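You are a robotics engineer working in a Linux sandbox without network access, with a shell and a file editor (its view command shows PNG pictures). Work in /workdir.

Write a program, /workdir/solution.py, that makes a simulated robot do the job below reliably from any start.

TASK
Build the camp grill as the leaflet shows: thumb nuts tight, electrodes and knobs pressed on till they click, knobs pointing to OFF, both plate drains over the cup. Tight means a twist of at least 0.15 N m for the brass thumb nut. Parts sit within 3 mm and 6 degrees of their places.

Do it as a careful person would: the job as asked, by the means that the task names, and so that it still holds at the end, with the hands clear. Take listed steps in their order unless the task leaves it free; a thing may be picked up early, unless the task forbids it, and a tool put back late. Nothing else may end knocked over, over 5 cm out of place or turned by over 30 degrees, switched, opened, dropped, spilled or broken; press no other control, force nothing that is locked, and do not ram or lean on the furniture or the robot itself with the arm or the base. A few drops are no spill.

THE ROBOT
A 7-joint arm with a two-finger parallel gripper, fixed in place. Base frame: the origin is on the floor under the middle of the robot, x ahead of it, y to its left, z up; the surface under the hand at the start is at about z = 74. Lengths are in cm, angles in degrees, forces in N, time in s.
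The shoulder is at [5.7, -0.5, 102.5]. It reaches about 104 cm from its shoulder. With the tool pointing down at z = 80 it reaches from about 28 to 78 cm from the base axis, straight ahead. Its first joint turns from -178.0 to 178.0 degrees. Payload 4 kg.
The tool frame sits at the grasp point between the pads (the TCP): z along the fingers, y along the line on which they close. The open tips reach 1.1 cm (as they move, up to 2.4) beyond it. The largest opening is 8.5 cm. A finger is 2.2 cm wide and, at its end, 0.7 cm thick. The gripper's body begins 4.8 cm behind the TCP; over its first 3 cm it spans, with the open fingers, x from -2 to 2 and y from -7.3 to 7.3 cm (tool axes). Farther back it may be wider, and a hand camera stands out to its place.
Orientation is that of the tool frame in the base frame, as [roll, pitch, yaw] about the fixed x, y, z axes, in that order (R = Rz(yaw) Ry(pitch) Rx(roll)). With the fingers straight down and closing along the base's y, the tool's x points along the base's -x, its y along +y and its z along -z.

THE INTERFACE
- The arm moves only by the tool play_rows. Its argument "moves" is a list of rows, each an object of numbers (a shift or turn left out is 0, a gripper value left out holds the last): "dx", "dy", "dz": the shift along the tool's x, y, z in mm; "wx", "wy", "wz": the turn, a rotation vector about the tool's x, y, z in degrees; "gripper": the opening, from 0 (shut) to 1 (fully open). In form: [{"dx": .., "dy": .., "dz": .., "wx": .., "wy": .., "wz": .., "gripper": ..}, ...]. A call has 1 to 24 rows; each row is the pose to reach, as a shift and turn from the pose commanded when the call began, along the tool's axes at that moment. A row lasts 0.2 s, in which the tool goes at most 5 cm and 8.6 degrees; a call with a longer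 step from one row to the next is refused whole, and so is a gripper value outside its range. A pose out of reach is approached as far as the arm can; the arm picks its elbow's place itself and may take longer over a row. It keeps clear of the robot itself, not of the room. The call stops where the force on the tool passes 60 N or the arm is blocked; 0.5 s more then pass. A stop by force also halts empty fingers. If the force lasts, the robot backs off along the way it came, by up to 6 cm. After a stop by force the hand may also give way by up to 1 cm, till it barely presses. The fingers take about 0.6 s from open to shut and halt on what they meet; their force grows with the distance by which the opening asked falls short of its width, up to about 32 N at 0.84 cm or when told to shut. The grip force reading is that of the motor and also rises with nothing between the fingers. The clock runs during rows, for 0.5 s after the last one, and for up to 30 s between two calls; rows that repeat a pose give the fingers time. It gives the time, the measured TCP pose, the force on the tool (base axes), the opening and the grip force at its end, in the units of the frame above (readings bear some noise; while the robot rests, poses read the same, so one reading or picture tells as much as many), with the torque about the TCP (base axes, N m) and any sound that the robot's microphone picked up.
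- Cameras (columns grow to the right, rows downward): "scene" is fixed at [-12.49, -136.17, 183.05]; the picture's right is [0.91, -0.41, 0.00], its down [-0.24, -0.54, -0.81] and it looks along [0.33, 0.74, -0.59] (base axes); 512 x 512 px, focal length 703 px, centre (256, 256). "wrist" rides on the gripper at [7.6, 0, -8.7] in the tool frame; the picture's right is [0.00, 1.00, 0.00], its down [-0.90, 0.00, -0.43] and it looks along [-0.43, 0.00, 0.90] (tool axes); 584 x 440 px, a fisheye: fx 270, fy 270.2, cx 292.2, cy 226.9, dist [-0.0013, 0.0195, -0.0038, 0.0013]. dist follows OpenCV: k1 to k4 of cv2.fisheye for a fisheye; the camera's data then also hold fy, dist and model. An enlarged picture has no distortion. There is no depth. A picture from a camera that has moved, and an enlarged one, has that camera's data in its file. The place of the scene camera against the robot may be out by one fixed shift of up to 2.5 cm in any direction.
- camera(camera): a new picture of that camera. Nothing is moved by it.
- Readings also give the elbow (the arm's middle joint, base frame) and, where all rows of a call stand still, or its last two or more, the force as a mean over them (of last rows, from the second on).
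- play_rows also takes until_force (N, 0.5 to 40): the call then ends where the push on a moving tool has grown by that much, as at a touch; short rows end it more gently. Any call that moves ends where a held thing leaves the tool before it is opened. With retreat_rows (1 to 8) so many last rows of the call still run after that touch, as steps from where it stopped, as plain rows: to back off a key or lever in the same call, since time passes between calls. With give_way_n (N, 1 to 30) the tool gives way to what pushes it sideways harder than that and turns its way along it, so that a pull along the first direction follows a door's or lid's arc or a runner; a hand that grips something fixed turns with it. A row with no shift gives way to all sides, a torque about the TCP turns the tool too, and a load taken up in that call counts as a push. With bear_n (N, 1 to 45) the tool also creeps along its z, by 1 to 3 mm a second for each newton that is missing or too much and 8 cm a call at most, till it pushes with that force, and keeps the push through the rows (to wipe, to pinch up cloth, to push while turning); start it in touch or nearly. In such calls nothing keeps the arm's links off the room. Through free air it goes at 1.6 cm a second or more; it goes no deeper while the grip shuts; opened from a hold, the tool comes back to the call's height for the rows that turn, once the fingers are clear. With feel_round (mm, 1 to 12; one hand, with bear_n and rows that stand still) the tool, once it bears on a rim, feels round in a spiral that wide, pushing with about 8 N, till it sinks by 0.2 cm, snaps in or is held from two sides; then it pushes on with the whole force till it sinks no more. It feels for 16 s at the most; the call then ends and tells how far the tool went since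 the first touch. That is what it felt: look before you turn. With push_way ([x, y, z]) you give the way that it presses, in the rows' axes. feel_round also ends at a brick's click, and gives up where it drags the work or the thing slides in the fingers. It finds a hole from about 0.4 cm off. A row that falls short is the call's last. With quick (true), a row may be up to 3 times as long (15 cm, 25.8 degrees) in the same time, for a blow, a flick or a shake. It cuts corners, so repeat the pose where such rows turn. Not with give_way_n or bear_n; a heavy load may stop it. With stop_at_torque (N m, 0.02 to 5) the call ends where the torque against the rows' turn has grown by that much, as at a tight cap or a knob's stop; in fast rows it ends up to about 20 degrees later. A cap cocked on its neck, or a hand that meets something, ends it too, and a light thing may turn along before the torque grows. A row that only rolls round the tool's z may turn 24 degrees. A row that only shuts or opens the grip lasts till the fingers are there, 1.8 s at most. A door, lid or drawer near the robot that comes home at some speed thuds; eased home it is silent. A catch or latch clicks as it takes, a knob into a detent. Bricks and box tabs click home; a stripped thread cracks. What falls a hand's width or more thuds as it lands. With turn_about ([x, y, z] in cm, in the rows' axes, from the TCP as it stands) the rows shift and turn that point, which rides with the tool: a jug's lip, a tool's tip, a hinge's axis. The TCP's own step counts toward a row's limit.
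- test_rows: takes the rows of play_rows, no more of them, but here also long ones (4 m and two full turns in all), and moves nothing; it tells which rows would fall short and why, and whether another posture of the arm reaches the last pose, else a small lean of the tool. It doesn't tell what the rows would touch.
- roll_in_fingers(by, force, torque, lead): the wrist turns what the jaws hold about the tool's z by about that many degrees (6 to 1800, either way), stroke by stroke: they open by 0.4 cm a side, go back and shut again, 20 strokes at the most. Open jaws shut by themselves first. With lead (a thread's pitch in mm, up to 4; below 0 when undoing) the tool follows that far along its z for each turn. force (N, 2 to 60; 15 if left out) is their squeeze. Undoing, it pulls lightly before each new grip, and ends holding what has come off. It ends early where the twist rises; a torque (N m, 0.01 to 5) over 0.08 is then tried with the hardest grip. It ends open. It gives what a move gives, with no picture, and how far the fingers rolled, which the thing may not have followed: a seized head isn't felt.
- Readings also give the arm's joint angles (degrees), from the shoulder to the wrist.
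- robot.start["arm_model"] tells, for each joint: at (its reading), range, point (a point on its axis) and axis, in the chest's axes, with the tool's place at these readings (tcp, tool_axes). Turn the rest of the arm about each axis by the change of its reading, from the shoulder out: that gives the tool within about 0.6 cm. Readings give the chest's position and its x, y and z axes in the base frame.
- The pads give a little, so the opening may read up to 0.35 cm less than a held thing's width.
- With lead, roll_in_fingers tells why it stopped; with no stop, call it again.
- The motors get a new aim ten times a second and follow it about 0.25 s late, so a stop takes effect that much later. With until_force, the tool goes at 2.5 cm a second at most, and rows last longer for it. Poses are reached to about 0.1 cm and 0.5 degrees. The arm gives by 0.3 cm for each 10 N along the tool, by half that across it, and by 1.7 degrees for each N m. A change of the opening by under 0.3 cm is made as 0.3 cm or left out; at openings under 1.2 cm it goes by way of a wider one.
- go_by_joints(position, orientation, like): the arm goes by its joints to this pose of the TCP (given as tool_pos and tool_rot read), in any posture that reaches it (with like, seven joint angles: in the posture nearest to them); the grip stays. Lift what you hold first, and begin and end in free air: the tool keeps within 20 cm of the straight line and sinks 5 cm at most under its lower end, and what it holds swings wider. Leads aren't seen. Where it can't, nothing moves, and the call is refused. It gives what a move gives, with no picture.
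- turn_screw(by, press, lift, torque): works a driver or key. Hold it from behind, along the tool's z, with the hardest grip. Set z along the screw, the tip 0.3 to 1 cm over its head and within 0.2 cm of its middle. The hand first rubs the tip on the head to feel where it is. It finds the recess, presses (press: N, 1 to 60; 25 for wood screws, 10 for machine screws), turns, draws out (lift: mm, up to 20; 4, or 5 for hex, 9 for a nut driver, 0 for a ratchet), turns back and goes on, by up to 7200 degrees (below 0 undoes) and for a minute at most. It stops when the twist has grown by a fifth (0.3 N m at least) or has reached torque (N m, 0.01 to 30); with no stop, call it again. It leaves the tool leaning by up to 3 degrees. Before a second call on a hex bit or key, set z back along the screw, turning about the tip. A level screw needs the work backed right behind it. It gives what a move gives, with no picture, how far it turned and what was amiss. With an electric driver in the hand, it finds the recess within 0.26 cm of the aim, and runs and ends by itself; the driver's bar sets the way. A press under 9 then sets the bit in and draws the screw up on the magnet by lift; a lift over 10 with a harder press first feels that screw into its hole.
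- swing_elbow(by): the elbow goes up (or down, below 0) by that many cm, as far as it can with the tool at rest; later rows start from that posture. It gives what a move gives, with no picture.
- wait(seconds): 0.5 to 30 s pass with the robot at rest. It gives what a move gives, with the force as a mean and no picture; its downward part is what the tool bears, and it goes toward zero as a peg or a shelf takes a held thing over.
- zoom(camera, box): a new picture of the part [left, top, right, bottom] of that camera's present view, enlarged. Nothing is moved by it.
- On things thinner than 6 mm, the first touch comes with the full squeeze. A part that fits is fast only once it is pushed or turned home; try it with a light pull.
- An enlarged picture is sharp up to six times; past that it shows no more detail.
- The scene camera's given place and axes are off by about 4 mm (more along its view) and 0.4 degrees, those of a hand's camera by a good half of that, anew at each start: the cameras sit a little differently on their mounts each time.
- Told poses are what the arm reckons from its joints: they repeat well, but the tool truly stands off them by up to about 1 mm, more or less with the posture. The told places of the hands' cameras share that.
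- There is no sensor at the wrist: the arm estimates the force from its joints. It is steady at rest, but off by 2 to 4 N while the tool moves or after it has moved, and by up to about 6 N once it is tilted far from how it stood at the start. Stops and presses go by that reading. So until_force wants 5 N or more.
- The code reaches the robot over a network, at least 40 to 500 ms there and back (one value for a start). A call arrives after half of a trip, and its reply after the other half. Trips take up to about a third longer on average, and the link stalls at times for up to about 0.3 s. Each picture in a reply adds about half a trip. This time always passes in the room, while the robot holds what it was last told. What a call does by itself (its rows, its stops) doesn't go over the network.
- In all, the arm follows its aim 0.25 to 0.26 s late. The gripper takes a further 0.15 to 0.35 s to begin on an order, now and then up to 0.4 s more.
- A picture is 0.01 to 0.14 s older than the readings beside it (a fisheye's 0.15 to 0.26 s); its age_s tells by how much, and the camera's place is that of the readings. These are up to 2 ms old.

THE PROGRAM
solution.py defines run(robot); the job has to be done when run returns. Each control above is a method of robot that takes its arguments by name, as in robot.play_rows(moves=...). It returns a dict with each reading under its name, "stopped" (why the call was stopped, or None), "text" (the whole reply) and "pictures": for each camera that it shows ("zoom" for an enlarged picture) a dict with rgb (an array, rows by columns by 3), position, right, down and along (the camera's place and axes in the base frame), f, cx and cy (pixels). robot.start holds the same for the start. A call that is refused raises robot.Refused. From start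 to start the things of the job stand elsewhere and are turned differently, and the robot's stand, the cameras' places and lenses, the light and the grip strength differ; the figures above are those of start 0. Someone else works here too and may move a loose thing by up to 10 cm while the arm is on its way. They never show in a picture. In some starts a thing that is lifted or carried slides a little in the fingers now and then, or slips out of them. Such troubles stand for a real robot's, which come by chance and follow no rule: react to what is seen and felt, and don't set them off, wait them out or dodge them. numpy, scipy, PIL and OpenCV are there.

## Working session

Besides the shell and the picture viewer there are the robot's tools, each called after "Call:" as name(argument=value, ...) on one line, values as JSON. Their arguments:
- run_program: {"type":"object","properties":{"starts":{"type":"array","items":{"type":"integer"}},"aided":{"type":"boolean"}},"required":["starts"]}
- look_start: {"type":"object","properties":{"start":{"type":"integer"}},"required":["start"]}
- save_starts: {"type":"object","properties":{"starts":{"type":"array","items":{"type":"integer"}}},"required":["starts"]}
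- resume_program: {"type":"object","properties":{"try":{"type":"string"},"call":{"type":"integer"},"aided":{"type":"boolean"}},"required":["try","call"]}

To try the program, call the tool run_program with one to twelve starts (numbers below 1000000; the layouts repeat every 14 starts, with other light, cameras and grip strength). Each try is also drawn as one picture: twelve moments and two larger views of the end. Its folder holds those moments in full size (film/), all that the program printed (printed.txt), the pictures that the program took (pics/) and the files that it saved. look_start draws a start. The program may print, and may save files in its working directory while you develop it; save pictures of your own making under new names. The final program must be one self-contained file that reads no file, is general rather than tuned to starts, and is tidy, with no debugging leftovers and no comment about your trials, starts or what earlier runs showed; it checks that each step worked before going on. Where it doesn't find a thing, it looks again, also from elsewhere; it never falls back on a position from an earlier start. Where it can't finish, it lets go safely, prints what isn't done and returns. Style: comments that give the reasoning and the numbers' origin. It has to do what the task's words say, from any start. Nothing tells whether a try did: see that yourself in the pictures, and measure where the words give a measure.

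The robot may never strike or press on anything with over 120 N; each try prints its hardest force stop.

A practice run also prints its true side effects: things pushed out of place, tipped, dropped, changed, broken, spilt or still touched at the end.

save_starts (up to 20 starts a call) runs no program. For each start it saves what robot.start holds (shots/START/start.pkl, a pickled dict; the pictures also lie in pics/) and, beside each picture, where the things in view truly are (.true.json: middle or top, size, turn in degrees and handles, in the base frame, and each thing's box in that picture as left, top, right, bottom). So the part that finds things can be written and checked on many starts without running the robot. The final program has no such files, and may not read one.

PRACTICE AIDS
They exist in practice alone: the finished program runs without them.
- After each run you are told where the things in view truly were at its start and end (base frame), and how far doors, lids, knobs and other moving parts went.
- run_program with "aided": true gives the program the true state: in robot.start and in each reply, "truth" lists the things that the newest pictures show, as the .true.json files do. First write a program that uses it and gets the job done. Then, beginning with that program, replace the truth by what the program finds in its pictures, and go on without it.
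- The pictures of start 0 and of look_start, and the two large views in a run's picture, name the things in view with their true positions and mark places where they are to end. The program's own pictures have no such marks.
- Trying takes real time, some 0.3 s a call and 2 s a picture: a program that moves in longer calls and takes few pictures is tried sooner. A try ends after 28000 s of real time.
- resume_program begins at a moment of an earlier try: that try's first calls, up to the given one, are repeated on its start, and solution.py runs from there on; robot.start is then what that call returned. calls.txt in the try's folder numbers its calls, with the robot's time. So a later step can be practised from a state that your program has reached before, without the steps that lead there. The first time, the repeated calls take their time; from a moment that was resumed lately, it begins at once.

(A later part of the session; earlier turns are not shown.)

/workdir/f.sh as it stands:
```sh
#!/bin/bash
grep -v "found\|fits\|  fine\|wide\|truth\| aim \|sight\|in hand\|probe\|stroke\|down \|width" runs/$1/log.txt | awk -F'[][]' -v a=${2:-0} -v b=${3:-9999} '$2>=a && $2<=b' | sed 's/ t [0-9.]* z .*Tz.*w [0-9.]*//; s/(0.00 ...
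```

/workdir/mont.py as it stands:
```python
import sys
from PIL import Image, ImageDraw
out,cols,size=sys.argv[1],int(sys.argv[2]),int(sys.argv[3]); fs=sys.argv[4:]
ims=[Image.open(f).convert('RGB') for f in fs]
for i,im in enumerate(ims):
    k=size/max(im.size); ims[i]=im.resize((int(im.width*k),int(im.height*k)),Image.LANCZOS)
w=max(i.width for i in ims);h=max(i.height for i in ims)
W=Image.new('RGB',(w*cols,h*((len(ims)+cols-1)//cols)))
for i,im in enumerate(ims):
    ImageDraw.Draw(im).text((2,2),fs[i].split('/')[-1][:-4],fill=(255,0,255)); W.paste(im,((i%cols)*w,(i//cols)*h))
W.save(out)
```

Call:
run_program(starts=[78,79,80,81,82,83,84,85,86,87,88,89])

```text
start 78: the program ran to its end; ended at 1346 s after 623 calls; force stops 0; side effects: none; picture: runs/046_start78/film.png
truly, at the start (base frame, cm): green fire box middle [49.9, -1.1, 77.7], turned -92.0 degrees; burner tube middle [47.3, 30.2, 74.9], turned -171.0 degrees; heat tent middle [37.0, -29.8, 75.1], turned -24.0 degrees; flat cooking plate middle [60.8, 27.7, 75.3], turned 177.0 degrees; burner tube middle [38.9, 30.8, 75.5], turned -172.0 degrees; heat tent middle [49.6, -53.5, 75.1], turned 178.0 degrees; ribbed cooking plate middle [53.1, -30.8, 75.3], turned -88.0 degrees; side wind guard middle [52.5, 48.2, 78.6], turned 0.0 degrees; side wind guard middle [52.5, 44.7, 78.6], turned 0.0 degrees; back wind guard middle [52.5, 41.2, 78.6], turned 0.0 degrees; drip cup middle [54.0, 57.2, 75.8], turned -93.0 degrees; brass thumb nut middle [69.2, -26.5, 75.0], turned -17.0 degrees; spark electrode middle [62.0, -47.2, 74.6], turned 179.0 degrees; grey gas knob middle [67.5, -36.4, 75.4], turned 92.0 degrees; brass thumb nut middle [80.9, -39.7, 75.0], turned 101.0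 degrees; spark electrode middle [66.2, -12.7, 74.6], turned -150.0 degrees
truly, at the end (base frame, cm): green fire box middle [49.9, -1.1, 77.7], turned -92.0 degrees; flat cooking plate middle [52.0, 6.5, 82.1], turned -92.0 degrees; ribbed cooking plate middle [51.5, -8.8, 82.1], turned -92.0 degrees; side wind guard middle [52.0, -17.0, 82.0], turned -2.0 degrees; side wind guard middle [52.9, 14.9, 82.0], turned -2.0 degrees; back wind guard middle [62.1, -1.5, 82.0], turned 88.0 degrees; drip cup middle [41.0, -0.8, 79.2], turned -92.0 degrees; grey gas knob middle [39.9, -10.0, 81.2], turned -91.0 degrees; grey gas knob middle [40.5, 8.4, 81.2], turned -92.0 degrees; leaflet middle [86.0, 4.5, 87.3], turned -88.0 degrees; electrode block middle [47.0, -42.5, 74.9], turned -90.0 degrees
[352] TROUBLE it slipped out of the fingers t 788.20 z 85.81 F (1.10 -2.20 0.20)
[494] TROUBLE it slipped out of the fingers t 1091.00 z 86.95 F (1.30 -0.20 -0.3
The grill is built.
calls 623 real 1552 cpu 158

start 79: the program ran to its end; ended at 1208 s after 564 calls; force stops 0; side effects: none; picture: runs/046_start79/film.png
truly, at the start (base frame, cm): green fire box middle [51.6, 3.4, 77.7], turned -90.0 degrees; burner tube middle [41.6, 33.2, 75.5], turned 155.0 degrees; heat tent middle [40.2, -18.4, 75.1], turned -89.0 degrees; flat cooking plate middle [64.0, 29.8, 75.3], turned -87.0 degrees; burner tube middle [46.1, 31.0, 75.5], turned 155.0 degrees; heat tent middle [39.9, -28.8, 75.1], turned -148.0 degrees; ribbed cooking plate middle [58.0, -25.2, 75.3], turned -88.0 degrees; side wind guard middle [56.1, 58.1, 78.6], turned 14.0 degrees; side wind guard middle [56.9, 54.7, 78.6], turned 14.0 degrees; back wind guard middle [57.8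, 51.4, 78.6], turned 14.0 degrees; drip cup middle [38.5, 56.0, 75.8], turned 136.0 degrees; brass thumb nut middle [59.4, -43.8, 75.0], turned -77.0 degrees; spark electrode middle [73.6, -8.9, 74.6], turned -173.0 degrees; grey gas knob middle [41.3, -45.6, 75.4], turned -25.0 degrees; brass thumb nut middle [70.8, -15.9, 75.0], turned 67.0 degrees; spark electrode middle [34.4, -5.8, 74.6], turned 28.0 degrees
truly, at the end (base frame, cm): green fire box middle [51.6, 3.4, 77.7], turned -90.0 degrees; flat cooking plate middle [53.5, 11.1, 82.1], turned -90.0 degrees; ribbed cooking plate middle [53.4, -4.3, 82.1], turned -90.0 degrees; side wind guard middle [54.2, -12.7, 82.0], turned -180.0 degrees; side wind guard middle [54.0, 19.5, 82.0], turned 0.0 degrees; back wind guard middle [63.8, 3.5, 82.0], turned 90.0 degrees; drip cup middle [42.6, 3.4, 79.2], turned 90.0 degrees; grey gas knob middle [41.9, -5.9, 81.2], turned -90.0 degrees; grey gas knob middle [41.8, 12.5, 81.2], turned -90.0 degrees; leaflet middle [88.6, -6.3, 87.3], turned -89.0 degrees; electrode block middle [52.0, -37.5, 74.9], turned -90.0 degrees
[54] TROUBLE it slipped out of the fingers t 133.10 z 80.55 F (1.70 -0.90 -0.30)
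The grill is built.
calls 564 real 1362 cpu 103

start 80: the program ran to its end; ended at 942 s after 400 calls; force stops 0; side effects: none; picture: runs/046_start80/film.png
truly, at the start (base frame, cm): green fire box middle [46.6, 3.7, 77.7], turned -85.0 degrees; burner tube middle [28.4, 12.5, 74.9], turned 1.0 degrees; heat tent middle [32.3, -21.3, 75.1], turned 173.0 degrees; flat cooking plate middle [50.7, 33.9, 75.3], turned 79.0 degrees; burner tube middle [33.8, 30.0, 75.5], turned -175.0 degrees; heat tent middle [38.5, -49.4, 75.1], turned -72.0 degrees; ribbed cooking plate middle [49.6, -24.2, 75.3], turned -96.0 degrees; side wind guard middle [47.8, 55.6, 78.6], turned 4.0 degrees; side wind guard middle [48.1, 52.2, 78.6], turned 4.0 degrees; back wind guard middle [48.4, 48.7, 78.6], turned 4.0 degrees; drip cup middle [31.5, 45.8, 75.8], turned -162.0 degrees; brass thumb nut middle [64.2, -19.2, 75.0], turned 47.0 degrees; spark electrode middle [34.1, -31.1, 74.6], turned 173.0 degrees; grey gas knob middle [30.0, -37.7, 75.4], turned -145.0 degrees; brass thumb nut middle [69.3, -34.0, 75.0], turned -68.0 degrees; spark electrode middle [73.2, -37.9, 74.6], turned 180.0 degrees
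truly, at the end (base frame, cm): green fire box middle [46.6, 3.7, 77.7], turned -85.0 degrees; burner tube middle [47.6, 11.6, 78.0], turned -85.0 degrees; heat tent middle [32.3, -21.3, 75.1], turned 173.0 degrees; flat cooking plate middle [50.7, 33.9, 75.3], turned 79.0 degrees; burner tube middle [48.8, -3.7, 78.0], turned -85.0 degrees; heat tent middle [38.5, -49.4, 75.1], turned -72.0 degrees; ribbed cooking plate middle [49.6, -24.2, 75.3], turned -96.0 degrees; side wind guard middle [47.8, 55.6, 78.6], turned 4.0 degrees; side wind guard middle [48.1, 52.2, 78.6], turned 4.0 degrees; back wind guard middle [48.4, 48.7, 78.6], turned 4.0 degrees; drip cup middle [31.5, 45.8, 75.8], turned -162.0 degrees; brass thumb nut middle [54.7, -3.3, 79.2], turned 2.0 degrees; spark electrode middle [46.7, 0.7, 78.0], turned -31.0 degrees; grey gas knob middle [30.0, -37.7, 75.4], turned -145.0 degrees; brass thumb nut middle [53.4, 12.0, 79.2], turned -62.0 degrees; spark electrode middle [47.7, 9.8, 76.7], turned 130.0 degrees
[290] TROUBLE the electrode is not where it was t 720.60 z 87.36 F (1.10 -0.20 0
[334] TROUBLE the hand cannot get at the electrode t 827.10 z 85.81 F (0.80 0.10
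[342] TROUBLE the hand cannot get at the electrode t 840.60 z 85.03 F (-0.40 0.7
[350] TROUBLE the hand cannot get at the electrode t 853.80 z 85.06 F (1.20 0.30
[358] TROUBLE the hand cannot get at the electrode t 867.40 z 85.02 F (0.10 -1.6
[366] TROUBLE the hand cannot get at the electrode t 880.70 z 85.10 F (1.30 -0.2
[374] TROUBLE the hand cannot get at the electrode t 894.00 z 84.97 F (0.70 0.10
[382] TROUBLE the hand cannot get at the electrode t 907.00 z 85.09 F (0.40 0.80
[390] TROUBLE the hand cannot get at the electrode t 920.50 z 85.09 F (1.20 -0.8
[398] TROUBLE the hand cannot get at the electrode t 934.10 z 85.07 F (0.30 -0.3
Stopped, as the hand cannot get at the electrode. Not done: electrodes clicked in; heat tents on their saddles; knobs clicked on at OFF; drip cup in its recess; plates draining over the cup; wind guards in their clips
calls 400 real 1143 cpu 108

start 81: the program ran to its end; ended at 1585 s after 644 calls; force stops 0; side effects: none; picture: runs/046_start81/film.png
truly, at the start (base frame, cm): green fire box middle [54.1, 22.8, 77.7], turned -179.0 degrees; burner tube middle [33.4, 14.8, 74.9], turned 4.0 degrees; heat tent middle [35.3, 1.0, 75.1], turned -84.0 degrees; flat cooking plate middle [53.2, 46.6, 75.3], turned 85.0 degrees; burner tube middle [37.3, 47.4, 75.5], turned -173.0 degrees; heat tent middle [42.2, -33.5, 75.1], turned 68.0 degrees; ribbed cooking plate middle [54.0, -10.4, 75.3], turned -87.0 degrees; side wind guard middle [44.0, 67.1, 78.6], turned 11.0 degrees; side wind guard middle [44.6, 63.7, 78.6], turned 11.0 degrees; back wind guard middle [45.3, 60.2, 78.6], turned 11.0 degrees; drip cup middle [58.6, 72.6, 75.8], turned 79.0 degrees; brass thumb nut middle [55.7, 5.3, 75.0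], turned 149.0 degrees; spark electrode middle [63.3, -32.1, 74.6], turned 134.0 degrees; grey gas knob middle [35.5, -11.3, 75.4], turned -130.0 degrees; brass thumb nut middle [36.9, -19.9, 75.0], turned -43.0 degrees; spark electrode middle [67.8, 1.0, 74.6], turned 144.0 degrees
truly, at the end (base frame, cm): green fire box middle [54.0, 22.8, 77.7], turned -179.0 degrees; flat cooking plate middle [61.8, 21.1, 82.1], turned -179.0 degrees; ribbed cooking plate middle [46.4, 20.8, 82.1], turned -179.0 degrees; side wind guard middle [70.3, 20.7, 82.0], turned 91.0 degrees; side wind guard middle [37.9, 19.9, 82.0], turned -89.0 degrees; back wind guard middle [54.2, 10.9, 82.0], turned -179.0 degrees; drip cup middle [53.8, 31.8, 79.2], turned 2.0 degrees; grey gas knob middle [63.0, 32.7, 81.2], turned -179.0 degrees; grey gas knob middle [44.6, 32.3, 81.2], turned -179.0 degrees; leaflet middle [84.1, 20.3, 87.3], turned -95.0 degrees
[75] TROUBLE the fingers missed the nut t 211.40 z 77.41 F (-1.30 0.30 -1.20) Tz
[83] TROUBLE the nut is not where it was t 223.50 z 84.40 F (-0.20 0.90 0.30) Tz
[448] TROUBLE the hand cannot get at the cup t 1132.70 z 87.95 F (-1.80 -0.80 -0
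The grill is built.
calls 644 real 1801 cpu 113

start 82: the program ran to its end; ended at 1266 s after 572 calls; force stops 0; side effects: none; picture: runs/046_start82/film.png
truly, at the start (base frame, cm): green fire box middle [42.8, 23.5, 77.7], turned -87.0 degrees; burner tube middle [28.8, 50.8, 75.5], turned -172.0 degrees; heat tent middle [30.3, 1.2, 75.1], turned -86.0 degrees; flat cooking plate middle [49.7, 53.9, 75.3], turned -93.0 degrees; burner tube middle [25.4, 27.9, 74.9], turned -4.0 degrees; heat tent middle [30.3, -16.8, 75.1], turned -147.0 degrees; ribbed cooking plate middle [48.3, -3.8, 75.3], turned -88.0 degrees; side wind guard middle [51.5, 76.4, 78.6], turned -24.0 degrees; side wind guard middle [50.0, 73.2, 78.6], turned -24.0 degrees; back wind guard middle [48.6, 70.0, 78.6], turned -24.0 degrees; drip cup middle [33.0, 65.9, 75.8], turned 106.0 degrees; brass thumb nut middle [59.3, -14.8, 75.0], turned -60.0 degrees; spark electrode middle [33.7, -8.4, 74.6], turned -27.0 degrees; grey gas knob middle [43.3, -29.4, 75.4], turned -107.0 degrees; brass thumb nut middle [63.8, -0.8, 75.0], turned 148.0 degrees; spark electrode middle [71.7, -19.9, 74.6], turned 84.0 degrees
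truly, at the end (base frame, cm): green fire box middle [42.8, 23.5, 77.7], turned -87.0 degrees; flat cooking plate middle [44.3, 31.4, 82.1], turned -87.0 degrees; ribbed cooking plate middle [45.0, 15.9, 82.1], turned -88.0 degrees; side wind guard middle [45.9, 7.7, 82.0], turned -177.0 degrees; side wind guard middle [44.6, 39.4, 82.0], turned 3.0 degrees; back wind guard middle [54.9, 24.0, 82.0], turned 93.0 degrees; drip cup middle [33.9, 23.1, 79.2], turned 93.0 degrees; grey gas knob middle [33.5, 13.9, 81.2], turned -87.0 degrees; grey gas knob middle [32.7, 32.3, 81.2], turned -87.0 degrees; guard block middle [49.9, 72.9, 75.0], turned -114.0 degrees; burner block middle [30.9, 52.8, 74.7], turned -82.0 degrees
The grill is built.
calls 572 real 1420 cpu 92

start 83: the program ran to its end; ended at 1268 s after 609 calls; force stops 0; side effects: none; picture: runs/046_start83/film.png
truly, at the start (base frame, cm): green fire box middle [50.1, 26.4, 77.7], turned -137.0 degrees; burner tube middle [26.9, 45.8, 74.9], turned 28.0 degrees; heat tent middle [57.6, 4.8, 75.1], turned -25.0 degrees; flat cooking plate middle [38.4, 56.0, 75.3], turned 131.0 degrees; burner tube middle [36.4, 36.8, 74.9], turned 128.0 degrees; heat tent middle [61.3, -3.1, 75.1], turned -45.0 degrees; ribbed cooking plate middle [73.8, 15.7, 75.3], turned -47.0 degrees; side wind guard middle [15.5, 68.7, 78.6], turned 35.0 degrees; side wind guard middle [17.5, 65.8, 78.6], turned 35.0 degrees; back wind guard middle [19.5, 63.0, 78.6], turned 35.0 degrees; drip cup middle [10.1, 43.9, 75.8], turned 3.0 degrees; brass thumb nut middle [94.3, 2.1, 75.0], turned 116.0 degrees; spark electrode middle [84.4, 0.1, 74.6], turned -46.0 degrees; grey gas knob middle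 [70.2, -8.2, 75.4], turned -45.0 degrees; brass thumb nut middle [85.1, -13.8, 75.0], turned -172.0 degrees; spark electrode middle [75.9, 2.1, 74.6], turned 22.0 degrees
truly, at the end (base frame, cm): green fire box middle [50.1, 26.4, 77.7], turned -137.0 degrees; flat cooking plate middle [57.0, 30.2, 82.1], turned -137.0 degrees; ribbed cooking plate middle [45.8, 19.7, 82.1], turned -137.0 degrees; side wind guard middle [63.5, 35.7, 82.0], turned -47.0 degrees; side wind guard middle [40.0, 13.6, 82.0], turned -47.0 degrees; back wind guard middle [58.1, 17.8, 82.0], turned 43.0 degrees; drip cup middle [43.9, 33.0, 79.2], turned -137.0 degrees; grey gas knob middle [36.7, 27.2, 81.2], turned -136.0 degrees; grey gas knob middle [50.1, 39.8, 81.2], turned -137.0 degrees; leaflet middle [74.5, 47.1, 87.3], turned -41.0 degrees
[410] TROUBLE it slipped out of the fingers t 898.50 z 82.32 F (-0.40 -0.70 -0.7
The grill is built.
calls 609 real 1539 cpu 113

start 84: the program ran to its end; ended at 1134 s after 544 calls; force stops 0; side effects: none; picture: runs/046_start84/film.png
truly, at the start (base frame, cm): green fire box middle [43.0, 5.0, 77.7], turned -90.0 degrees; burner tube middle [26.4, 6.8, 74.9], turned -11.0 degrees; heat tent middle [33.0, -16.9, 75.1], turned -78.0 degrees; flat cooking plate middle [55.4, 33.3, 75.3], turned -84.0 degrees; burner tube middle [38.5, 33.6, 75.5], turned -176.0 degrees; heat tent middle [42.9, -46.3, 75.1], turned -10.0 degrees; ribbed cooking plate middle [66.3, -34.7, 75.3], turned 45.0 degrees; side wind guard middle [49.2, 55.3, 78.6], turned -17.0 degrees; side wind guard middle [48.2, 51.9, 78.6], turned -17.0 degrees; back wind guard middle [47.2, 48.6, 78.6], turned -17.0 degrees; drip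 cup middle [30.3, 54.8, 75.8], turned 116.0 degrees; brass thumb nut middle [34.9, -24.5, 75.0], turned 135.0 degrees; spark electrode middle [45.1, -15.0, 74.6], turned -176.0 degrees; grey gas knob middle [28.0, -28.6, 75.4], turned -50.0 degrees; brass thumb nut middle [61.9, 4.7, 75.0], turned -63.0 degrees; spark electrode middle [59.9, -10.3, 74.6], turned -27.0 degrees
truly, at the end (base frame, cm): green fire box middle [43.1, 5.0, 77.7], turned -90.0 degrees; flat cooking plate middle [44.9, 12.8, 82.1], turned -90.0 degrees; ribbed cooking plate middle [44.9, -2.8, 82.1], turned -90.0 degrees; side wind guard middle [45.5, -11.1, 82.0], turned 180.0 degrees; side wind guard middle [45.6, 21.2, 82.0], turned 0.0 degrees; back wind guard middle [55.0, 5.0, 82.0], turned 90.0 degrees; drip cup middle [34.2, 5.0, 79.2], turned 90.0 degrees; grey gas knob middle [33.4, -4.2, 81.2], turned -90.0 degrees; grey gas knob middle [33.3, 14.2, 81.2], turned -91.0 degrees; leaflet middle [79.0, 10.1, 87.3], turned -91.0 degrees; electrode block middle [42.0, -37.5, 74.9], turned -90.0 degrees
The grill is built.
calls 544 real 1416 cpu 89

start 85: the program ran to its end; ended at 1288 s after 568 calls; force stops 0; side effects: none; picture: runs/046_start85/film.png
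truly, at the start (base frame, cm): green fire box middle [42.8, 34.2, 77.7], turned -147.0 degrees; burner tube middle [13.1, 42.8, 75.5], turned -145.0 degrees; heat tent middle [70.2, -12.4, 75.1], turned -90.0 degrees; flat cooking plate middle [28.4, 61.2, 75.3], turned -139.0 degrees; burner tube middle [17.1, 45.7, 75.5], turned -145.0 degrees; heat tent middle [59.7, -3.6, 75.1], turned -77.0 degrees; ribbed cooking plate middle [65.5, 16.9, 75.3], turned -38.0 degrees; side wind guard middle [10.1, 71.2, 78.6], turned 45.0 degrees; side wind guard middle [12.6, 68.7, 78.6], turned 45.0 degrees; back wind guard middle [15.1, 66.3, 78.6], turned 45.0 degrees; drip cup middle [3.1, 58.7, 75.8], turned 59.0 degrees; brass thumb nut middle [55.7, 3.3, 75.0], turned -36.0 degrees; spark electrode middle [49.1, 13.0, 74.6], turned -94.0 degrees; grey gas knob middle [87.3, 1.2, 75.4], turned -66.0 degrees; brass thumb nut middle [76.9, 7.8, 75.0], turned -74.0 degrees; spark electrode middle [73.1, 28.8, 74.6], turned -44.0 degrees
truly, at the end (base frame, cm): green fire box middle [42.8, 34.1, 77.7], turned -147.0 degrees; flat cooking plate middle [50.3, 36.8, 82.1], turned -147.0 degrees; ribbed cooking plate middle [37.5, 28.4, 82.1], turned -147.0 degrees; side wind guard middle [30.6, 23.2, 82.0], turned -57.0 degrees; side wind guard middle [57.7, 40.9, 82.0], turned 123.0 degrees; back wind guard middle [49.3, 24.3, 82.0], turned 33.0 degrees; drip cup middle [37.9, 41.6, 79.2], turned 33.0 degrees; grey gas knob middle [29.8, 37.2, 81.2], turned -147.0 degrees; grey gas knob middle [45.2, 47.3, 81.2], turned -147.0 degrees; burner block middle [14.3, 45.7, 74.7], turned -55.0 degrees
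The grill is built.
calls 568 real 1576 cpu 90

start 86: the program ran to its end; ended at 1187 s after 515 calls; force stops 0; side effects: none; picture: runs/046_start86/film.png
truly, at the start (base frame, cm): green fire box middle [48.1, 9.2, 77.7], turned -87.0 degrees; burner tube middle [32.4, 37.8, 75.5], turned 172.0 degrees; heat tent middle [33.8, -17.6, 75.1], turned -120.0 degrees; flat cooking plate middle [53.7, 36.7, 75.3], turned -93.0 degrees; burner tube middle [37.4, 37.1, 75.5], turned 172.0 degrees; heat tent middle [36.6, -30.8, 75.1], turned -179.0 degrees; ribbed cooking plate middle [52.7, -20.1, 75.3], turned -94.0 degrees; side wind guard middle [47.5, 57.6, 78.6], turned 25.0 degrees; side wind guard middle [49.0, 54.5, 78.6], turned 25.0 degrees; back wind guard middle [50.5, 51.3, 78.6], turned 25.0 degrees; drip cup middle [34.0, 62.1, 75.8], turned 105.0 degrees; brass thumb nut middle [74.5, -16.5, 75.0], turned -91.0 degrees; spark electrode middle [77.7, -11.1, 74.6], turned 10.0 degrees; grey gas knob middle [56.5, -35.8, 75.4], turned -132.0 degrees; brass thumb nut middle [66.0, -38.3, 75.0], turned -32.0 degrees; spark electrode middle [29.4, -33.1, 74.6], turned 81.0 degrees
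truly, at the end (base frame, cm): green fire box middle [48.1, 9.3, 77.7], turned -86.0 degrees; flat cooking plate middle [49.4, 17.0, 82.1], turned -86.0 degrees; ribbed cooking plate middle [50.4, 1.7, 82.1], turned -87.0 degrees; side wind guard middle [49.7, 25.3, 82.0], turned 4.0 degrees; side wind guard middle [51.6, -6.7, 82.0], turned 4.0 degrees; back wind guard middle [59.9, 10.0, 82.0], turned 94.0 degrees; drip cup middle [39.1, 8.7, 79.2], turned 94.0 degrees; grey gas knob middle [38.9, -0.5, 81.2], turned -86.0 degrees; grey gas knob middle [37.8, 17.8, 81.2], turned -87.0 degrees; burner block middle [34.8, 39.1, 74.7], turned -98.0 degrees; leaflet middle [83.6, 21.5, 87.3], turned -89.0 degrees
[148] TROUBLE the fingers missed the nut t 371.80 z 77.38 F (1.60 0.90 0.30) Tz 
[156] TROUBLE the nut is not where it was t 382.50 z 82.73 F (0.60 1.40 0.90) Tz
The grill is built.
calls 515 real 1327 cpu 84

start 87: the program ran to its end; ended at 1822 s after 729 calls; force stops 0; side effects: cg burner block on the floor; picture: runs/046_start87/film.png
truly, at the start (base frame, cm): green fire box middle [43.6, 23.7, 77.7], turned -93.0 degrees; burner tube middle [33.8, 53.9, 75.5], turned 173.0 degrees; heat tent middle [30.9, 1.1, 75.1], turned -96.0 degrees; flat cooking plate middle [56.0, 52.1, 75.3], turned -103.0 degrees; burner tube middle [24.7, 25.5, 74.9], turned -14.0 degrees; heat tent middle [29.7, -9.0, 75.1], turned -68.0 degrees; ribbed cooking plate middle [49.0, -4.2, 75.3], turned -96.0 degrees; side wind guard middle [38.5, 78.4, 78.6], turned -17.0 degrees; side wind guard middle [37.5, 75.1, 78.6], turned -17.0 degrees; back wind guard middle [36.4, 71.8, 78.6], turned -17.0 degrees; drip cup middle [25.9, 62.2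, 75.8], turned 167.0 degrees; brass thumb nut middle [63.3, 9.9, 75.0], turned -58.0 degrees; spark electrode middle [25.2, -18.8, 74.6], turned -135.0 degrees; grey gas knob middle [43.7, -32.2, 75.4], turned 123.0 degrees; brass thumb nut middle [50.2, -17.8, 75.0], turned 152.0 degrees; spark electrode middle [71.0, -2.3, 74.6], turned 93.0 degrees
truly, at the end (base frame, cm): green fire box middle [43.6, 23.7, 77.7], turned -93.0 degrees; flat cooking plate middle [45.9, 31.4, 82.1], turned -93.0 degrees; ribbed cooking plate middle [45.1, 16.0, 82.1], turned -93.0 degrees; side wind guard middle [46.9, 39.7, 82.0], turned 177.0 degrees; side wind guard middle [45.4, 7.5, 82.0], turned 177.0 degrees; back wind guard middle [55.4, 23.1, 82.0], turned 87.0 degrees; drip cup middle [34.7, 24.1, 79.2], turned 87.0 degrees; grey gas knob middle [34.3, 33.4, 81.2], turned -93.0 degrees; grey gas knob middle [33.5, 15.0, 81.2], turned -93.0 degrees; guard block middle [38.4, 78.3, 75.0], turned -108.0 degrees
[489] TROUBLE it slipped out of the fingers t 1161.20 z 87.17 F (0.80 -1.90 -1.4
[602] TROUBLE the hand cannot get at the side guard t 1482.50 z 79.98 F (1.00 -2
[715] TROUBLE the rack is not where it was t 1792.10 z 84.50 F (1.70 -1.80 -0.60
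The grill is built.
calls 729 real 1926 cpu 211

start 88: the program ran to its end; ended at 1202 s after 536 calls; force stops 0; side effects: none; picture: runs/046_start88/film.png
truly, at the start (base frame, cm): green fire box middle [43.0, 15.0, 77.7], turned -90.0 degrees; burner tube middle [29.0, 40.8, 75.5], turned 177.0 degrees; heat tent middle [45.1, -14.4, 75.1], turned -148.0 degrees; flat cooking plate middle [52.7, 44.5, 75.3], turned -94.0 degrees; burner tube middle [34.0, 40.5, 75.5], turned 177.0 degrees; heat tent middle [31.3, -15.1, 75.1], turned 117.0 degrees; ribbed cooking plate middle [69.2, -30.1, 75.3], turned 127.0 degrees; side wind guard middle [43.6, 63.6, 78.6], turned 7.0 degrees; side wind guard middle [44.0, 60.1, 78.6], turned 7.0 degrees; back wind guard middle [44.5, 56.6, 78.6], turned 7.0 degrees; drip cup middle [42.3, 71.1, 75.8], turned 158.0 degrees; brass thumb nut middle [32.5, -32.2, 75.0], turned -133.0 degrees; spark electrode middle [36.3, -5.7, 74.6], turned 97.0 degrees; grey gas knob middle [29.4, -25.4, 75.4], turned 29.0 degrees; brass thumb nut middle [53.0, -11.4, 75.0], turned -14.0 degrees; grey gas knob middle [45.0, -35.1, 75.4], turned -105.0 degrees
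truly, at the end (base frame, cm): green fire box middle [43.0, 15.0, 77.7], turned -90.0 degrees; flat cooking plate middle [44.9, 22.7, 82.1], turned -90.0 degrees; ribbed cooking plate middle [44.9, 7.3, 82.1], turned -90.0 degrees; side wind guard middle [45.5, -0.9, 82.0], turned 180.0 degrees; side wind guard middle [45.5, 30.9, 82.0], turned 0.0 degrees; back wind guard middle [55.2, 15.0, 82.0], turned 90.0 degrees; drip cup middle [34.1, 15.0, 79.2], turned 90.0 degrees; grey gas knob middle [33.3, 24.2, 81.2], turned -91.0 degrees; grey gas knob middle [33.3, 5.8, 81.2], turned -90.0 degrees; leaflet middle [74.8, 23.0, 87.3], turned -90.0 degrees; electrode block middle [42.0, -27.5, 74.9], turned -90.0 degrees
The grill is built.
calls 536 real 1304 cpu 77

start 89: the program ran to its end; ended at 1321 s after 637 calls; force stops 0; side effects: none; picture: runs/046_start89/film.png
truly, at the start (base frame, cm): green fire box middle [44.1, 39.0, 77.7], turned 41.0 degrees; burner tube middle [12.2, 41.0, 75.5], turned -141.0 degrees; heat tent middle [47.9, 9.5, 75.1], turned -65.0 degrees; flat cooking plate middle [28.1, 60.3, 75.3], turned 37.0 degrees; burner tube middle [16.0, 44.2, 75.5], turned -141.0 degrees; heat tent middle [56.7, 2.8, 75.1], turned -39.0 degrees; ribbed cooking plate middle [64.3, 19.1, 75.3], turned 130.0 degrees; side wind guard middle [12.1, 76.4, 78.6], turned 27.0 degrees; side wind guard middle [13.7, 73.3, 78.6], turned 27.0 degrees; back wind guard middle [15.3, 70.2, 78.6], turned 27.0 degrees; drip cup middle [0.0, 61.6, 75.8], turned 148.0 degrees; brass thumb nut middle [88.2, 28.9, 75.0], turned -55.0 degrees; spark electrode middle [72.3, 30.6, 74.6], turned -89.0 degrees; grey gas knob middle [76.8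, -7.0, 75.4], turned -68.0 degrees; brass thumb nut middle [61.8, 32.6, 75.0], turned 89.0 degrees; spark electrode middle [63.4, -5.0, 74.6], turned 136.0 degrees
truly, at the end (base frame, cm): green fire box middle [44.1, 39.0, 77.7], turned 41.0 degrees; flat cooking plate middle [37.1, 35.4, 82.1], turned 41.0 degrees; ribbed cooking plate middle [48.7, 45.5, 82.1], turned 41.0 degrees; side wind guard middle [54.7, 51.5, 82.0], turned 131.0 degrees; side wind guard middle [30.5, 30.3, 82.0], turned -49.0 degrees; back wind guard middle [36.3, 48.2, 82.0], turned 41.0 degrees; drip cup middle [50.0, 32.1, 79.2], turned 41.0 degrees; grey gas knob middle [57.4, 37.7, 81.2], turned 42.0 degrees; grey gas knob middle [43.5, 25.6, 81.2], turned 41.0 degrees; leaflet middle [66.6, 63.5, 87.3], turned -46.0 degrees
[176] TROUBLE it slipped out of the fingers t 402.30 z 81.66 F (-0.40 1.00 -0.70
[587] TROUBLE it slipped out of the fingers t 1229.40 z 86.45 F (0.80 1.10 -2.30
The grill is built.
calls 637 real 1512 cpu 122
```

```bash
cd /workdir; W=210 ./f.sh 046_start80 240 345 | head -70; ls runs/046_start80 | head -50
```

```text
[243] inspect electrode (-0.06 -0.01 0.00) (-0.00 -0.00 10.87) 0.58
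[258] take electrode (3) (-41.88 62.53 76.39 56.96 2.07 92.08) -> (11.98 41.15 79.91 -32.72 4.27 82.57)
[262] inspect electrode (-0.04 -0.34 0.00) (0.00 0.00 0.32) 0.62
[274] landed 1.08 (0.03 -0.01)  S
[275] felt (-0.04 0.05 0.73)   chest axes: [[1.0, 0.0, 0.0001], [0.0, 1.0, 0.0001], [-0.0001, -0.0001, 1.0]]
[281] landed 1.20 (0.02 0.09)  S
[282] felt (0.48 0.49 -0.30)the measured one
[283] press 10  S
[284] press 15  S
[285] press 21  S
[286] press 30  S
[288] take electrode (14) (10.28 41.46 80.35 0.00 0.00 69.26) -> (9.58 40.96 80.40 0.00 0.00 69.97)
[290] inspect electrode (-0.32 0.30 0.05) (0.00 0.00 -3.78) 0.16
[290] TROUBLE the electrode is not where it was  
[298] examine electrode 0.42 (47.14 9.91 76.75) (0.36 2.51 -1.59) tilt 90.84
[303] drawn 0.00 (12.22 42.94 79.85 0.00 0.00 -88.67) (0.00 -2.50 0.00) 0 got (0.02 -2.38 -0.36) (0.12 -0.07 0.10)  
[310] examine electrode 0.69 (47.32 9.92 76.83) (0.17 1.20 0.26) tilt 89.85
[315] drawn 0.00 (11.75 42.63 79.93 0.00 0.00 91.75) (1.25 -2.17 0.00) 0 got (1.18 -1.87 -1.27) (-0.29 0.34 0.10)  
[322] examine electrode 0.73 (48.29 9.28 76.85) (0.40 0.30 0.65) tilt 91.08
[327] drawn 0.00 (11.95 42.82 79.94 0.00 0.00 -89.58) (-2.50 0.00 0.00) 0 got (-2.49 -0.02 -1.02) 0  
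[334] examine electrode 0.69 (48.07 10.14 76.84) (1.02 0.87 0.51) tilt 90.86
[334] TROUBLE the hand cannot get at the electrode  
[342] examine electrode 0.68 (48.05 10.16 76.83) (-0.02 0.02 -0.01) tilt 90.75
[342] TROUBLE the hand cannot get at the electrode  
calls.txt
film
film.png
fits.pkl
log.txt
o0027_1_x.jpg
o0030_1_burner.jpg
o0030_2_burner.jpg
o0030_3_cradle.jpg
o0030_4_cradle.jpg
o0039_1_burner.jpg
o0039_2_box.jpg
o0039_3_box.jpg
o0039_4_box.jpg
o0046_1_box.jpg
o0046_2_box.jpg
o0046_3_box.jpg
o0046_4_burner.jpg
o0049_1_burner.jpg
o0049_2_burner.jpg
o0058_1_burner.jpg
o0058_2_x.jpg
o0058_3_x.jpg
o0058_4_box.jpg
o0065_1_x.jpg
o0065_2_x.jpg
o0065_3_box.jpg
o0065_4_burner.jpg
o0067_1_nut.jpg
o0076_1_nut.jpg
o0076_2_x.jpg
o0076_3_x.jpg
o0076_4_box.jpg
o0137_1_nut.jpg
o0145_1_nut.jpg
o0151_1_nut.jpg
o0160_1_nut.jpg
o0160_2_x.jpg
o0160_3_x.jpg
o0160_4_box.jpg
o0220_1_electrode.jpg
o0220_2_electrode.jpg
o0231_1_electrode.jpg
o0231_2_electrode.jpg
o0231_3_x.jpg
o0231_4_x.jpg
o0231_5_box.jpg
o0243_1_electrode.jpg
o0243_2_electrode.jpg
o0254_1_electrode.jpg
```

```bash
cd /workdir && W=230 ./f.sh 046_start87 470 729 | head -130; ls runs/046_start87 | head -50
```

```text
[471] landed 0.04 (-0.01 0.01)  S
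[478] check side guard (0.05 -0.00 0.04) (1.38 -0.08 -0.09) 0.87
[478] take side guard (3) (73.87 75.15 83.22 -21.61 -20.81 -46.08) -> (46.23 55.00 86.62 -22.66 -19.65 -49.07)
[483] inspect side guard (-0.01 -0.40 0.01) (-3.91 -2.08 -1.45) 0.79
[489] TROUBLE it slipped out of the fingers  S
[503] examine side guard 1.09 (35.89 62.58 75.47) (-0.01 -0.00 -0.03) tilt 86.75
[509] examine side guard 1.08 (35.89 62.57 75.49) (-0.00 -0.01 0.02) tilt 86.42
[513] drawn 0.00 (64.46 69.35 78.37 0.00 0.00 0.00) (6.93 -4.00 0.00) 0 got (6.74 -3.70 -0.33) (0.49 0.10 0.10)  
[520] examine side guard 1.07 (42.70 59.09 75.07) (3.45 -1.64 -0.26) tilt 81.71
[524] drawn 0.00 (58.15 69.57 77.89 0.00 0.00 60.00) (-5.00 0.00 0.00) 0 got (-4.49 0.08 -0.03) (0.37 -0.71 -0.10)  
[531] examine side guard 1.01 (38.13 59.25 75.00) (-2.34 0.11 -0.05) tilt 81.77
[535] drawn 0.00 (60.94 66.17 78.02 0.00 0.00 90.58) (-8.00 0.00 0.00) 0 got (-7.75 0.14 -0.05) (0.11 -0.63 0.00)  
[542] examine side guard 1.02 (30.32 59.20 74.89) (-3.95 -0.13 -0.09) tilt 78.59
[546] drawn 0.00 (67.66 64.00 77.67 0.00 0.00 -60.00) (-1.25 -2.17 0.00) 0 got (-1.05 -1.92 -0.05) (0.87 -0.49 0.00)  
[553] examine side guard 1.01 (29.16 57.10 74.87) (-0.65 -1.16 0.01) tilt 79.00
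[557] drawn 0.00 (67.92 61.62 77.73 0.00 0.00 60.00) (1.25 2.17 0.00) 0 got (1.23 2.24 -0.55) (0.04 -0.22 0.00)  
[564] examine side guard 1.04 (30.31 59.46 74.53) (0.53 1.24 -0.07) tilt 83.77
[568] drawn 0.00 (68.22 65.54 77.12 0.00 0.00 -90.47) (8.00 0.00 0.00) 0 got (7.90 0.23 -0.05) (0.41 -0.06 0.10)  
[575] examine side guard 0.69 (38.22 59.70 74.60) (3.96 0.12 0.10) tilt 85.34
[579] drawn 0.00 (61.55 63.86 77.85 0.03 -20.00 -29.91) (-6.93 -4.00 0.00) 0 got (-6.64 -3.73 -0.08) (0.60 -0.46 -0.31)  
[586] examine side guard 0.78 (31.45 55.93 74.58) (-3.48 -1.91 -0.00) tilt 85.32
[590] drawn 0.00 (69.22 59.82 77.31 0.00 0.00 -3.69) (4.33 2.50 0.00) 0 got (4.16 2.53 -0.51) (-0.21 -0.23 0.20)  
[597] examine side guard 0.60 (35.60 58.44 74.18) (2.07 1.24 -0.15) tilt 89.98
[601] drawn 0.00 (67.55 65.48 77.06 -1.54 -19.94 -64.42) (-6.00 -10.39 0.00) 0 got (-5.82 -9.91 -0.26) (0.80 -0.48 0.04)  
[602] TROUBLE the hand cannot get at the side guard  
[610] examine side guard 0.54 (32.58 56.41 74.15) (-0.13 2.90 0.10) tilt 91.02
[614] drawn 0.00 (68.38 60.68 76.82 0.00 0.00 26.39) (-4.00 6.93 0.00) 0 got (-3.67 6.89 -0.02) (0.33 -0.37 -0.50)  
[621] examine side guard 0.73 (28.88 62.86 74.14) (-1.87 3.02 -0.02) tilt 88.80
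[626] drawn 0.00 (69.57 65.57 76.80 0.00 0.00 90.42) (-0.00 -12.00 0.00) 0 got (-0.42 -10.82 0.01) (1.20 -0.22 0.20)  
[633] examine side guard 0.63 (28.35 53.74 74.07) (-0.32 -3.73 -0.09) tilt 92.25
[637] drawn 0.00 (68.20 55.54 76.92 -0.27 -20.00 29.22) (10.39 -6.00 0.00) 0 got (11.71 -0.95 -0.00) (1.21 -0.52 16.23)  
[644] examine side guard 0.63 (39.99 52.58 74.31) (6.09 -0.88 0.22) tilt 90.99
[648] drawn 0.00 (60.68 62.74 77.31 -1.24 -19.96 -63.56) (-12.00 0.00 0.00) 0 got (-11.69 0.11 -0.07) (0.47 -0.34 -0.12)  
[655] examine side guard 0.55 (28.19 52.79 74.11) (-5.95 0.14 -0.17) tilt 89.87
[661] drawn 0.00 (67.19 57.27 76.72 0.00 0.00 120.00) (0.00 -8.00 0.00) 0 got (-0.00 -7.53 -0.03) (0.62 -0.12 0.00)  
[669] examine side guard 0.73 (28.28 45.14 74.17) (0.09 -3.90 0.08) tilt 90.65
[673] drawn 8.53 (64.53 51.30 75.35 0.00 0.00 36.83) (-3.71 -3.07 0.00) (0.00 0.00 -61.28) got (-3.66 -2.97 -0.08) (0.03 -0.23 -60.90) heard 
[680] examine side guard 0.94 (23.66 42.48 74.17) (0.21 -0.13 0.08) tilt 89.79
[684] drawn 8.53 (66.77 47.09 75.35 0.00 0.00 -25.40) (0.04 -0.59 0.00) (0.00 0.00 -31.29) got (0.14 -0.68 -0.04) (0.04 -0.32 -31.30)  
[691] examine side guard 1.13 (23.57 42.27 74.14) (0.06 -0.10 0.02) tilt 89.93
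[691] take fallen side guard Grasp 0.30 (73.36 44.44 74.15 -86.76 -23.78 15.44) -> (43.01 57.91 86.60 10.76 10.45 -45.85) tilt 0.00
[705] landed -0.01 (0.01 0.01)  S
[711] check side guard (0.05 0.01 0.04) (-0.15 -0.18 0.04) 0.84
[715] inspect rack (-0.02 -0.66 0.00) (0.00 0.00 -4.28) 0.33
[715] TROUBLE the rack is not where it was  
[719] inspect rack (-0.01 -0.66 0.00) (0.00 0.00 -4.21) 0.41
[724] slid -0.01  
[728] inspect rack (-0.02 -0.01 0.00) (0.00 0.00 -0.21) 0.40
calls.txt
film
film.png
fits.pkl
log.txt
o0027_1_x.jpg
o0030_1_burner.jpg
o0030_2_burner.jpg
o0039_1_burner.jpg
o0039_2_box.jpg
o0039_3_box.jpg
o0039_4_box.jpg
o0046_1_box.jpg
o0046_2_box.jpg
o0046_3_box.jpg
o0046_4_burner.jpg
o0048_1_burner.jpg
o0048_2_burner.jpg
o0048_3_cradle.jpg
o0048_4_cradle.jpg
o0058_1_burner.jpg
o0058_2_x.jpg
o0058_3_x.jpg
o0058_4_box.jpg
o0065_1_x.jpg
o0065_2_x.jpg
o0065_3_box.jpg
o0065_4_burner.jpg
o0069_1_nut.jpg
o0077_1_nut.jpg
o0077_2_x.jpg
o0077_3_x.jpg
o0077_4_box.jpg
o0149_1_nut.jpg
o0157_1_nut.jpg
o0157_2_x.jpg
o0157_3_x.jpg
o0157_4_box.jpg
o0219_1_electrode.jpg
o0219_2_electrode.jpg
o0229_1_electrode.jpg
o0229_2_electrode.jpg
o0229_3_x.jpg
o0229_4_x.jpg
o0229_5_box.jpg
o0240_1_electrode.jpg
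o0240_2_electrode.jpg
o0251_1_electrode.jpg
o0251_2_electrode.jpg
o0259_1_electrode.jpg
```

```bash
cd /workdir && awk -F'[][]' '$2>=240 && $2<=290' runs/046_start80/log.txt | cut -c1-220; echo; awk -F'[][]' '$2>=270 && $2<=290' runs/046_start80/replies.txt | cut -c1-420; ls runs/046_start80 | grep -E "o02[5-9]|s0"
```

```text
[243] fits (0.58 0.39) (1 1)
[243] inspect electrode (-0.06 -0.01 0.00) (-0.00 -0.00 10.87) 0.58
[245] down -0.03 (-0.02 0.04 -0.03)
[246] width 1.29 28.80
[254] in hand (-0.30 0.07 -0.08) (-1.09 -1.27 0.25) 0.50 0.00
[258] take electrode (3) (-41.88 62.53 76.39 56.96 2.07 92.08) -> (11.98 41.15 79.91 -32.72 4.27 82.57)
[262] fits (0.62 0.27) (1 1)
[262] inspect electrode (-0.04 -0.34 0.00) (0.00 0.00 0.32) 0.62
[264] down -0.07 (0.01 -0.03 -0.07)
[265] width 1.29 29.30
[271] in hand (-0.32 0.20 0.57) (-1.35 5.06 -2.26) 0.43 0.00
[271] sight (-0.07 0.11 -0.02) 0.11 0.54
[272] aim (0 0) (0.08 0.02 1.88) (-0.05 -0.10 -0.01)
[274] landed 1.08 (0.03 -0.01) t 671.00 z 81.18 F (0.00 -0.20 0.60) Tz 0.16 w 1.29  S
[275] felt (-0.04 0.05 0.73) t 688.30 z 80.83 F (2.80 -1.70 9.50) Tz 0.19 w 1.29   chest axes: [[1.0, 0.0, 0.0001], [0.0, 1.0, 0.0001], [-0.0001, -0.0001, 1.0]]
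[278] in hand (-0.32 -0.04 -0.25) (-0.44 -1.58 0.43) 0.48 0.00
[278] sight (-0.08 0.06 -0.05) -0.01 0.54
[279] aim (0 0) (-0.02 0.05 1.83) (0.38 -0.38 0.01)
[281] landed 1.20 (0.02 0.09) t 695.90 z 80.90 F (-0.60 -0.10 0.50) Tz 0.29 w 1.29  S
[282] felt (0.48 0.49 -0.30) t 704.00 z 79.40 F (0.80 0.10 1.10) Tz 0.11 w 1.29  S stopped in row 2: it sank and bears again, or is held from two sides; the commanded pose is now the measured one
[283] press 10 t 705.90 z 79.38 F (0.80 0.30 0.50) Tz 0.12 w 1.29  S
[284] press 15 t 708.10 z 79.38 F (0.60 0.90 0.20) Tz 0.12 w 1.29  S
[285] press 21 t 710.70 z 79.33 F (-0.60 -0.40 0.10) Tz 0.24 w 1.29  S
[286] press 30 t 714.20 z 79.21 F (0.20 -0.20 2.30) Tz 0.22 w 1.29  S
[288] take electrode (14) (10.28 41.46 80.35 0.00 0.00 69.26) -> (9.58 40.96 80.40 0.00 0.00 69.97)
[290] fits (0.16) (1)
[290] inspect electrode (-0.32 0.30 0.05) (0.00 0.00 -3.78) 0.16
[290] TROUBLE the electrode is not where it was t 720.60 z 87.36 F (1.10 -0.20 0.30) Tz -0.09 w 8.53  

[270] play_rows 5 {'until_force': 8} 665.20 (46.39 8.46 82.08) (-179.90 32.90 94.70) F (0.80 -0.60 0.40) T (0.11 0.25 0.23) w 1.29 J (40 42 11 103 27 54 44) ()
[272] play_rows 7 {} 668.00 (46.20 9.28 81.98) (179.60 38.10 91.80) F (0.30 -0.60 -0.20) T (0.06 0.26 0.15) w 1.29 J (44 46 13 99 27 60 40) ()
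[273] play_rows 11 {'until_force': 5} 669.80 (46.15 9.23 81.18) (179.60 38.00 91.80) F (0.60 0.10 0.60) T (0.02 0.31 0.13) w 1.29 J (44 47 13 99 27 59 40) (stopped in row 6: the force on the tool changed by as much as was asked; the commanded pose now lies on the ro)
[274] play_rows 10 {'until_force': 5} 671.00 (46.15 9.25 81.18) (179.60 38.00 91.80) F (0.00 -0.20 0.60) T (0.06 0.24 0.16) w 1.29 J (44 47 13 99 27 59 40) (stopped in row 3: the force on the tool changed by as much as was asked; the commanded pose now lies on the ro)
[275] play_rows 2 {'bear_n': 9, 'feel_round': 3, 'push_way': [0.6165517274540065, -0.004314035781647909, 0.7873025825365717]} 688.30 (46.08 9.31 80.83) (179.50 38.40 90.00) F (2.80 -1.70 9.50) T (0.00 0.18 0.19) w 1.29 J (43 48 12 98 27 60 38) (the tool went since the first touch: [-0.1, 0.05, -0.33])
[276] play_rows 4 {} 689.80 (45.94 9.42 81.56) (-180.00 38.10 89.80) F (-1.00 -0.40 -1.00) T (0.04 0.03 0.28) w 1.29 J (42 47 11 98 26 61 39) ()
[277] play_rows 2 {'until_force': 8} 690.80 (46.10 9.39 82.17) (179.20 38.00 91.50) F (0.30 0.80 -1.60) T (-0.16 0.24 0.11) w 1.29 J (43 46 12 99 28 60 39) ()
[279] play_rows 4 {} 693.00 (46.14 9.38 81.53) (-180.00 36.10 92.00) F (0.90 0.30 -0.70) T (-0.04 0.13 0.18) w 1.29 J (42 45 11 99 27 59 40) ()
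[280] play_rows 11 {'until_force': 5} 694.70 (46.18 9.42 80.89) (-179.60 36.50 92.30) F (-0.50 -0.10 0.10) T (0.07 0.14 0.28) w 1.29 J (42 46 11 99 27 58 40) (stopped in row 5: the force on the tool changed by as much as was asked; the commanded pose now lies on the ro)
[281] play_rows 10 {'until_force': 5} 695.90 (46.18 9.42 80.90) (-179.60 36.50 92.30) F (-0.60 -0.10 0.50) T (0.08 0.08 0.29) w 1.29 J (42 46 11 99 27 58 40) (stopped in row 3: the force on the tool changed by as much as was asked; the commanded pose now lies on the ro)
[282] play_rows 2 {'bear_n': 9, 'feel_round': 3, 'push_way': [0.5927951497332697, 0.004764331982450167, 0.8053391903995921]} 704.00 (46.64 9.82 79.40) (-179.30 37.90 92.20) F (0.80 0.10 1.10) T (0.05 0.33 0.11) w 1.29 J (42 50 10 97 27 59 39) (the tool went since the first touch: [0.49, 0.4, -1.49] stopped in row 2: it sank and bears again, or is held from two sides; the commanded pose is now the measured o)
[283] play_rows 14 {'until_force': 10} 705.90 (46.63 9.85 79.38) (-179.30 38.30 92.10) F (0.80 0.30 0.50) T (0.03 0.32 0.12) w 1.29 J (42 50 10 97 28 60 39) (stopped in row 6: the force on the tool changed by as much as was asked; the commanded pose now lies on the ro)
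[284] play_rows 14 {'until_force': 15} 708.10 (46.65 9.85 79.38) (-179.10 38.30 92.00) F (0.60 0.90 0.20) T (-0.09 0.30 0.12) w 1.29 J (42 50 10 96 27 60 39) (stopped in row 8: the force on the tool changed by as much as was asked; the commanded pose now lies on the ro)
[285] play_rows 14 {'until_force': 21} 710.70 (46.70 9.87 79.33) (-179.50 38.40 92.00) F (-0.60 -0.40 0.10) T (-0.03 0.23 0.24) w 1.29 J (42 50 10 97 28 60 38) (stopped in row 10: the force on the tool changed by as much as was asked; the commanded pose now lies on the r)
[286] play_rows 14 {'until_force': 30} 714.20 (46.66 9.94 79.21) (-179.50 38.20 92.10) F (0.20 -0.20 2.30) T (-0.04 0.21 0.22) w 1.29 J (42 50 10 97 28 59 38) (stopped in row 14: the force on the tool changed by as much as was asked; the commanded pose now lies on the r)
[287] play_rows 1 {} 715.30 (46.59 9.83 79.16) (-179.50 38.20 92.10) F (1.00 -1.80 -0.10) T (0.16 0.28 0.16) w 2.18 J (42 50 10 97 28 59 38) ()
[288] play_rows 6 {} 717.60 (46.52 9.80 84.04) (-179.60 38.10 92.00) F (0.80 -0.20 -0.20) T (0.06 0.28 -0.13) w 2.18 J (42 44 10 96 28 64 41) ()
[289] play_rows 10 {} 720.60 (46.84 7.36 87.36) (179.80 0.30 79.60) F (1.10 -0.20 0.30) T (0.10 0.18 -0.09) w 8.53 J (9 27 -2 107 2 46 68) ()
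o0254_1_electrode.jpg
o0262_1_electrode.jpg
o0262_2_electrode.jpg
o0271_1_electrode.jpg
o0271_2_electrode.jpg
o0271_3_x.jpg
o0271_4_x.jpg
o0271_5_box.jpg
o0278_1_electrode.jpg
o0278_2_x.jpg
o0278_3_x.jpg
o0278_4_box.jpg
o0290_1_electrode.jpg
s0298_close.jpg
s0310_wide.jpg
s0322_wide.jpg
s0334_wide.jpg
s0342_close.jpg
s0350_close.jpg
s0358_close.jpg
s0366_close.jpg
s0374_close.jpg
s0382_close.jpg
s0390_close.jpg
s0398_close.jpg
```

```bash
cd /workdir && R=runs/046_start80; python3 mont.py pics/m.jpg 3 620 $R/o0262_1_electrode.jpg $R/o0271_1_electrode.jpg $R/o0271_2_electrode.jpg $R/o0278_1_electrode.jpg $R/o0254_1_electrode.jpg $R/o0231_2_electrode.jpg; ls $R/pics | head -80 | tr '\n' ' '
```

```text
000_scene.json 000_scene.png 000_wrist.json 000_wrist.png 004_wrist.json 004_wrist.png 006_wrist.json 006_wrist.png 009_wrist.json 009_wrist.png 011_wrist.json 011_wrist.png 014_wrist.json 014_wrist.png 016_wrist.json 016_wrist.png 019_wrist.json 019_wrist.png 021_wrist.json 021_wrist.png 024_zoom.json 024_zoom.png 027_zoom.json 027_zoom.png 030_zoom.json 030_zoom.png 033_zoom.json 033_zoom.png 035_zoom.json 035_zoom.png 040_zoom.json 040_zoom.png 052_zoom.json 052_zoom.png 060_zoom.json 060_zoom.png 064_zoom.json 064_zoom.png 075_zoom.json 075_zoom.png 084_zoom.json 084_zoom.png 086_zoom.json 086_zoom.png 097_zoom.json 097_zoom.png 169_zoom.json 169_zoom.png 178_zoom.json 178_zoom.png 184_zoom.json 184_zoom.png 194_zoom.json 194_zoom.png 260_zoom.json 260_zoom.png 272_zoom.json 272_zoom.png 285_zoom.json 285_zoom.png 297_zoom.json 297_zoom.png 305_zoom.json 305_zoom.png 315_zoom.json 315_zoom.png 323_zoom.json 323_zoom.png 335_zoom.json 335_zoom.png 340_zoom.json 340_zoom.png 342_zoom.json 342_zoom.png 344_zoom.json 344_zoom.png 352_zoom.json 352_zoom.png 354_zoom.json 354_zoom.png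 
```

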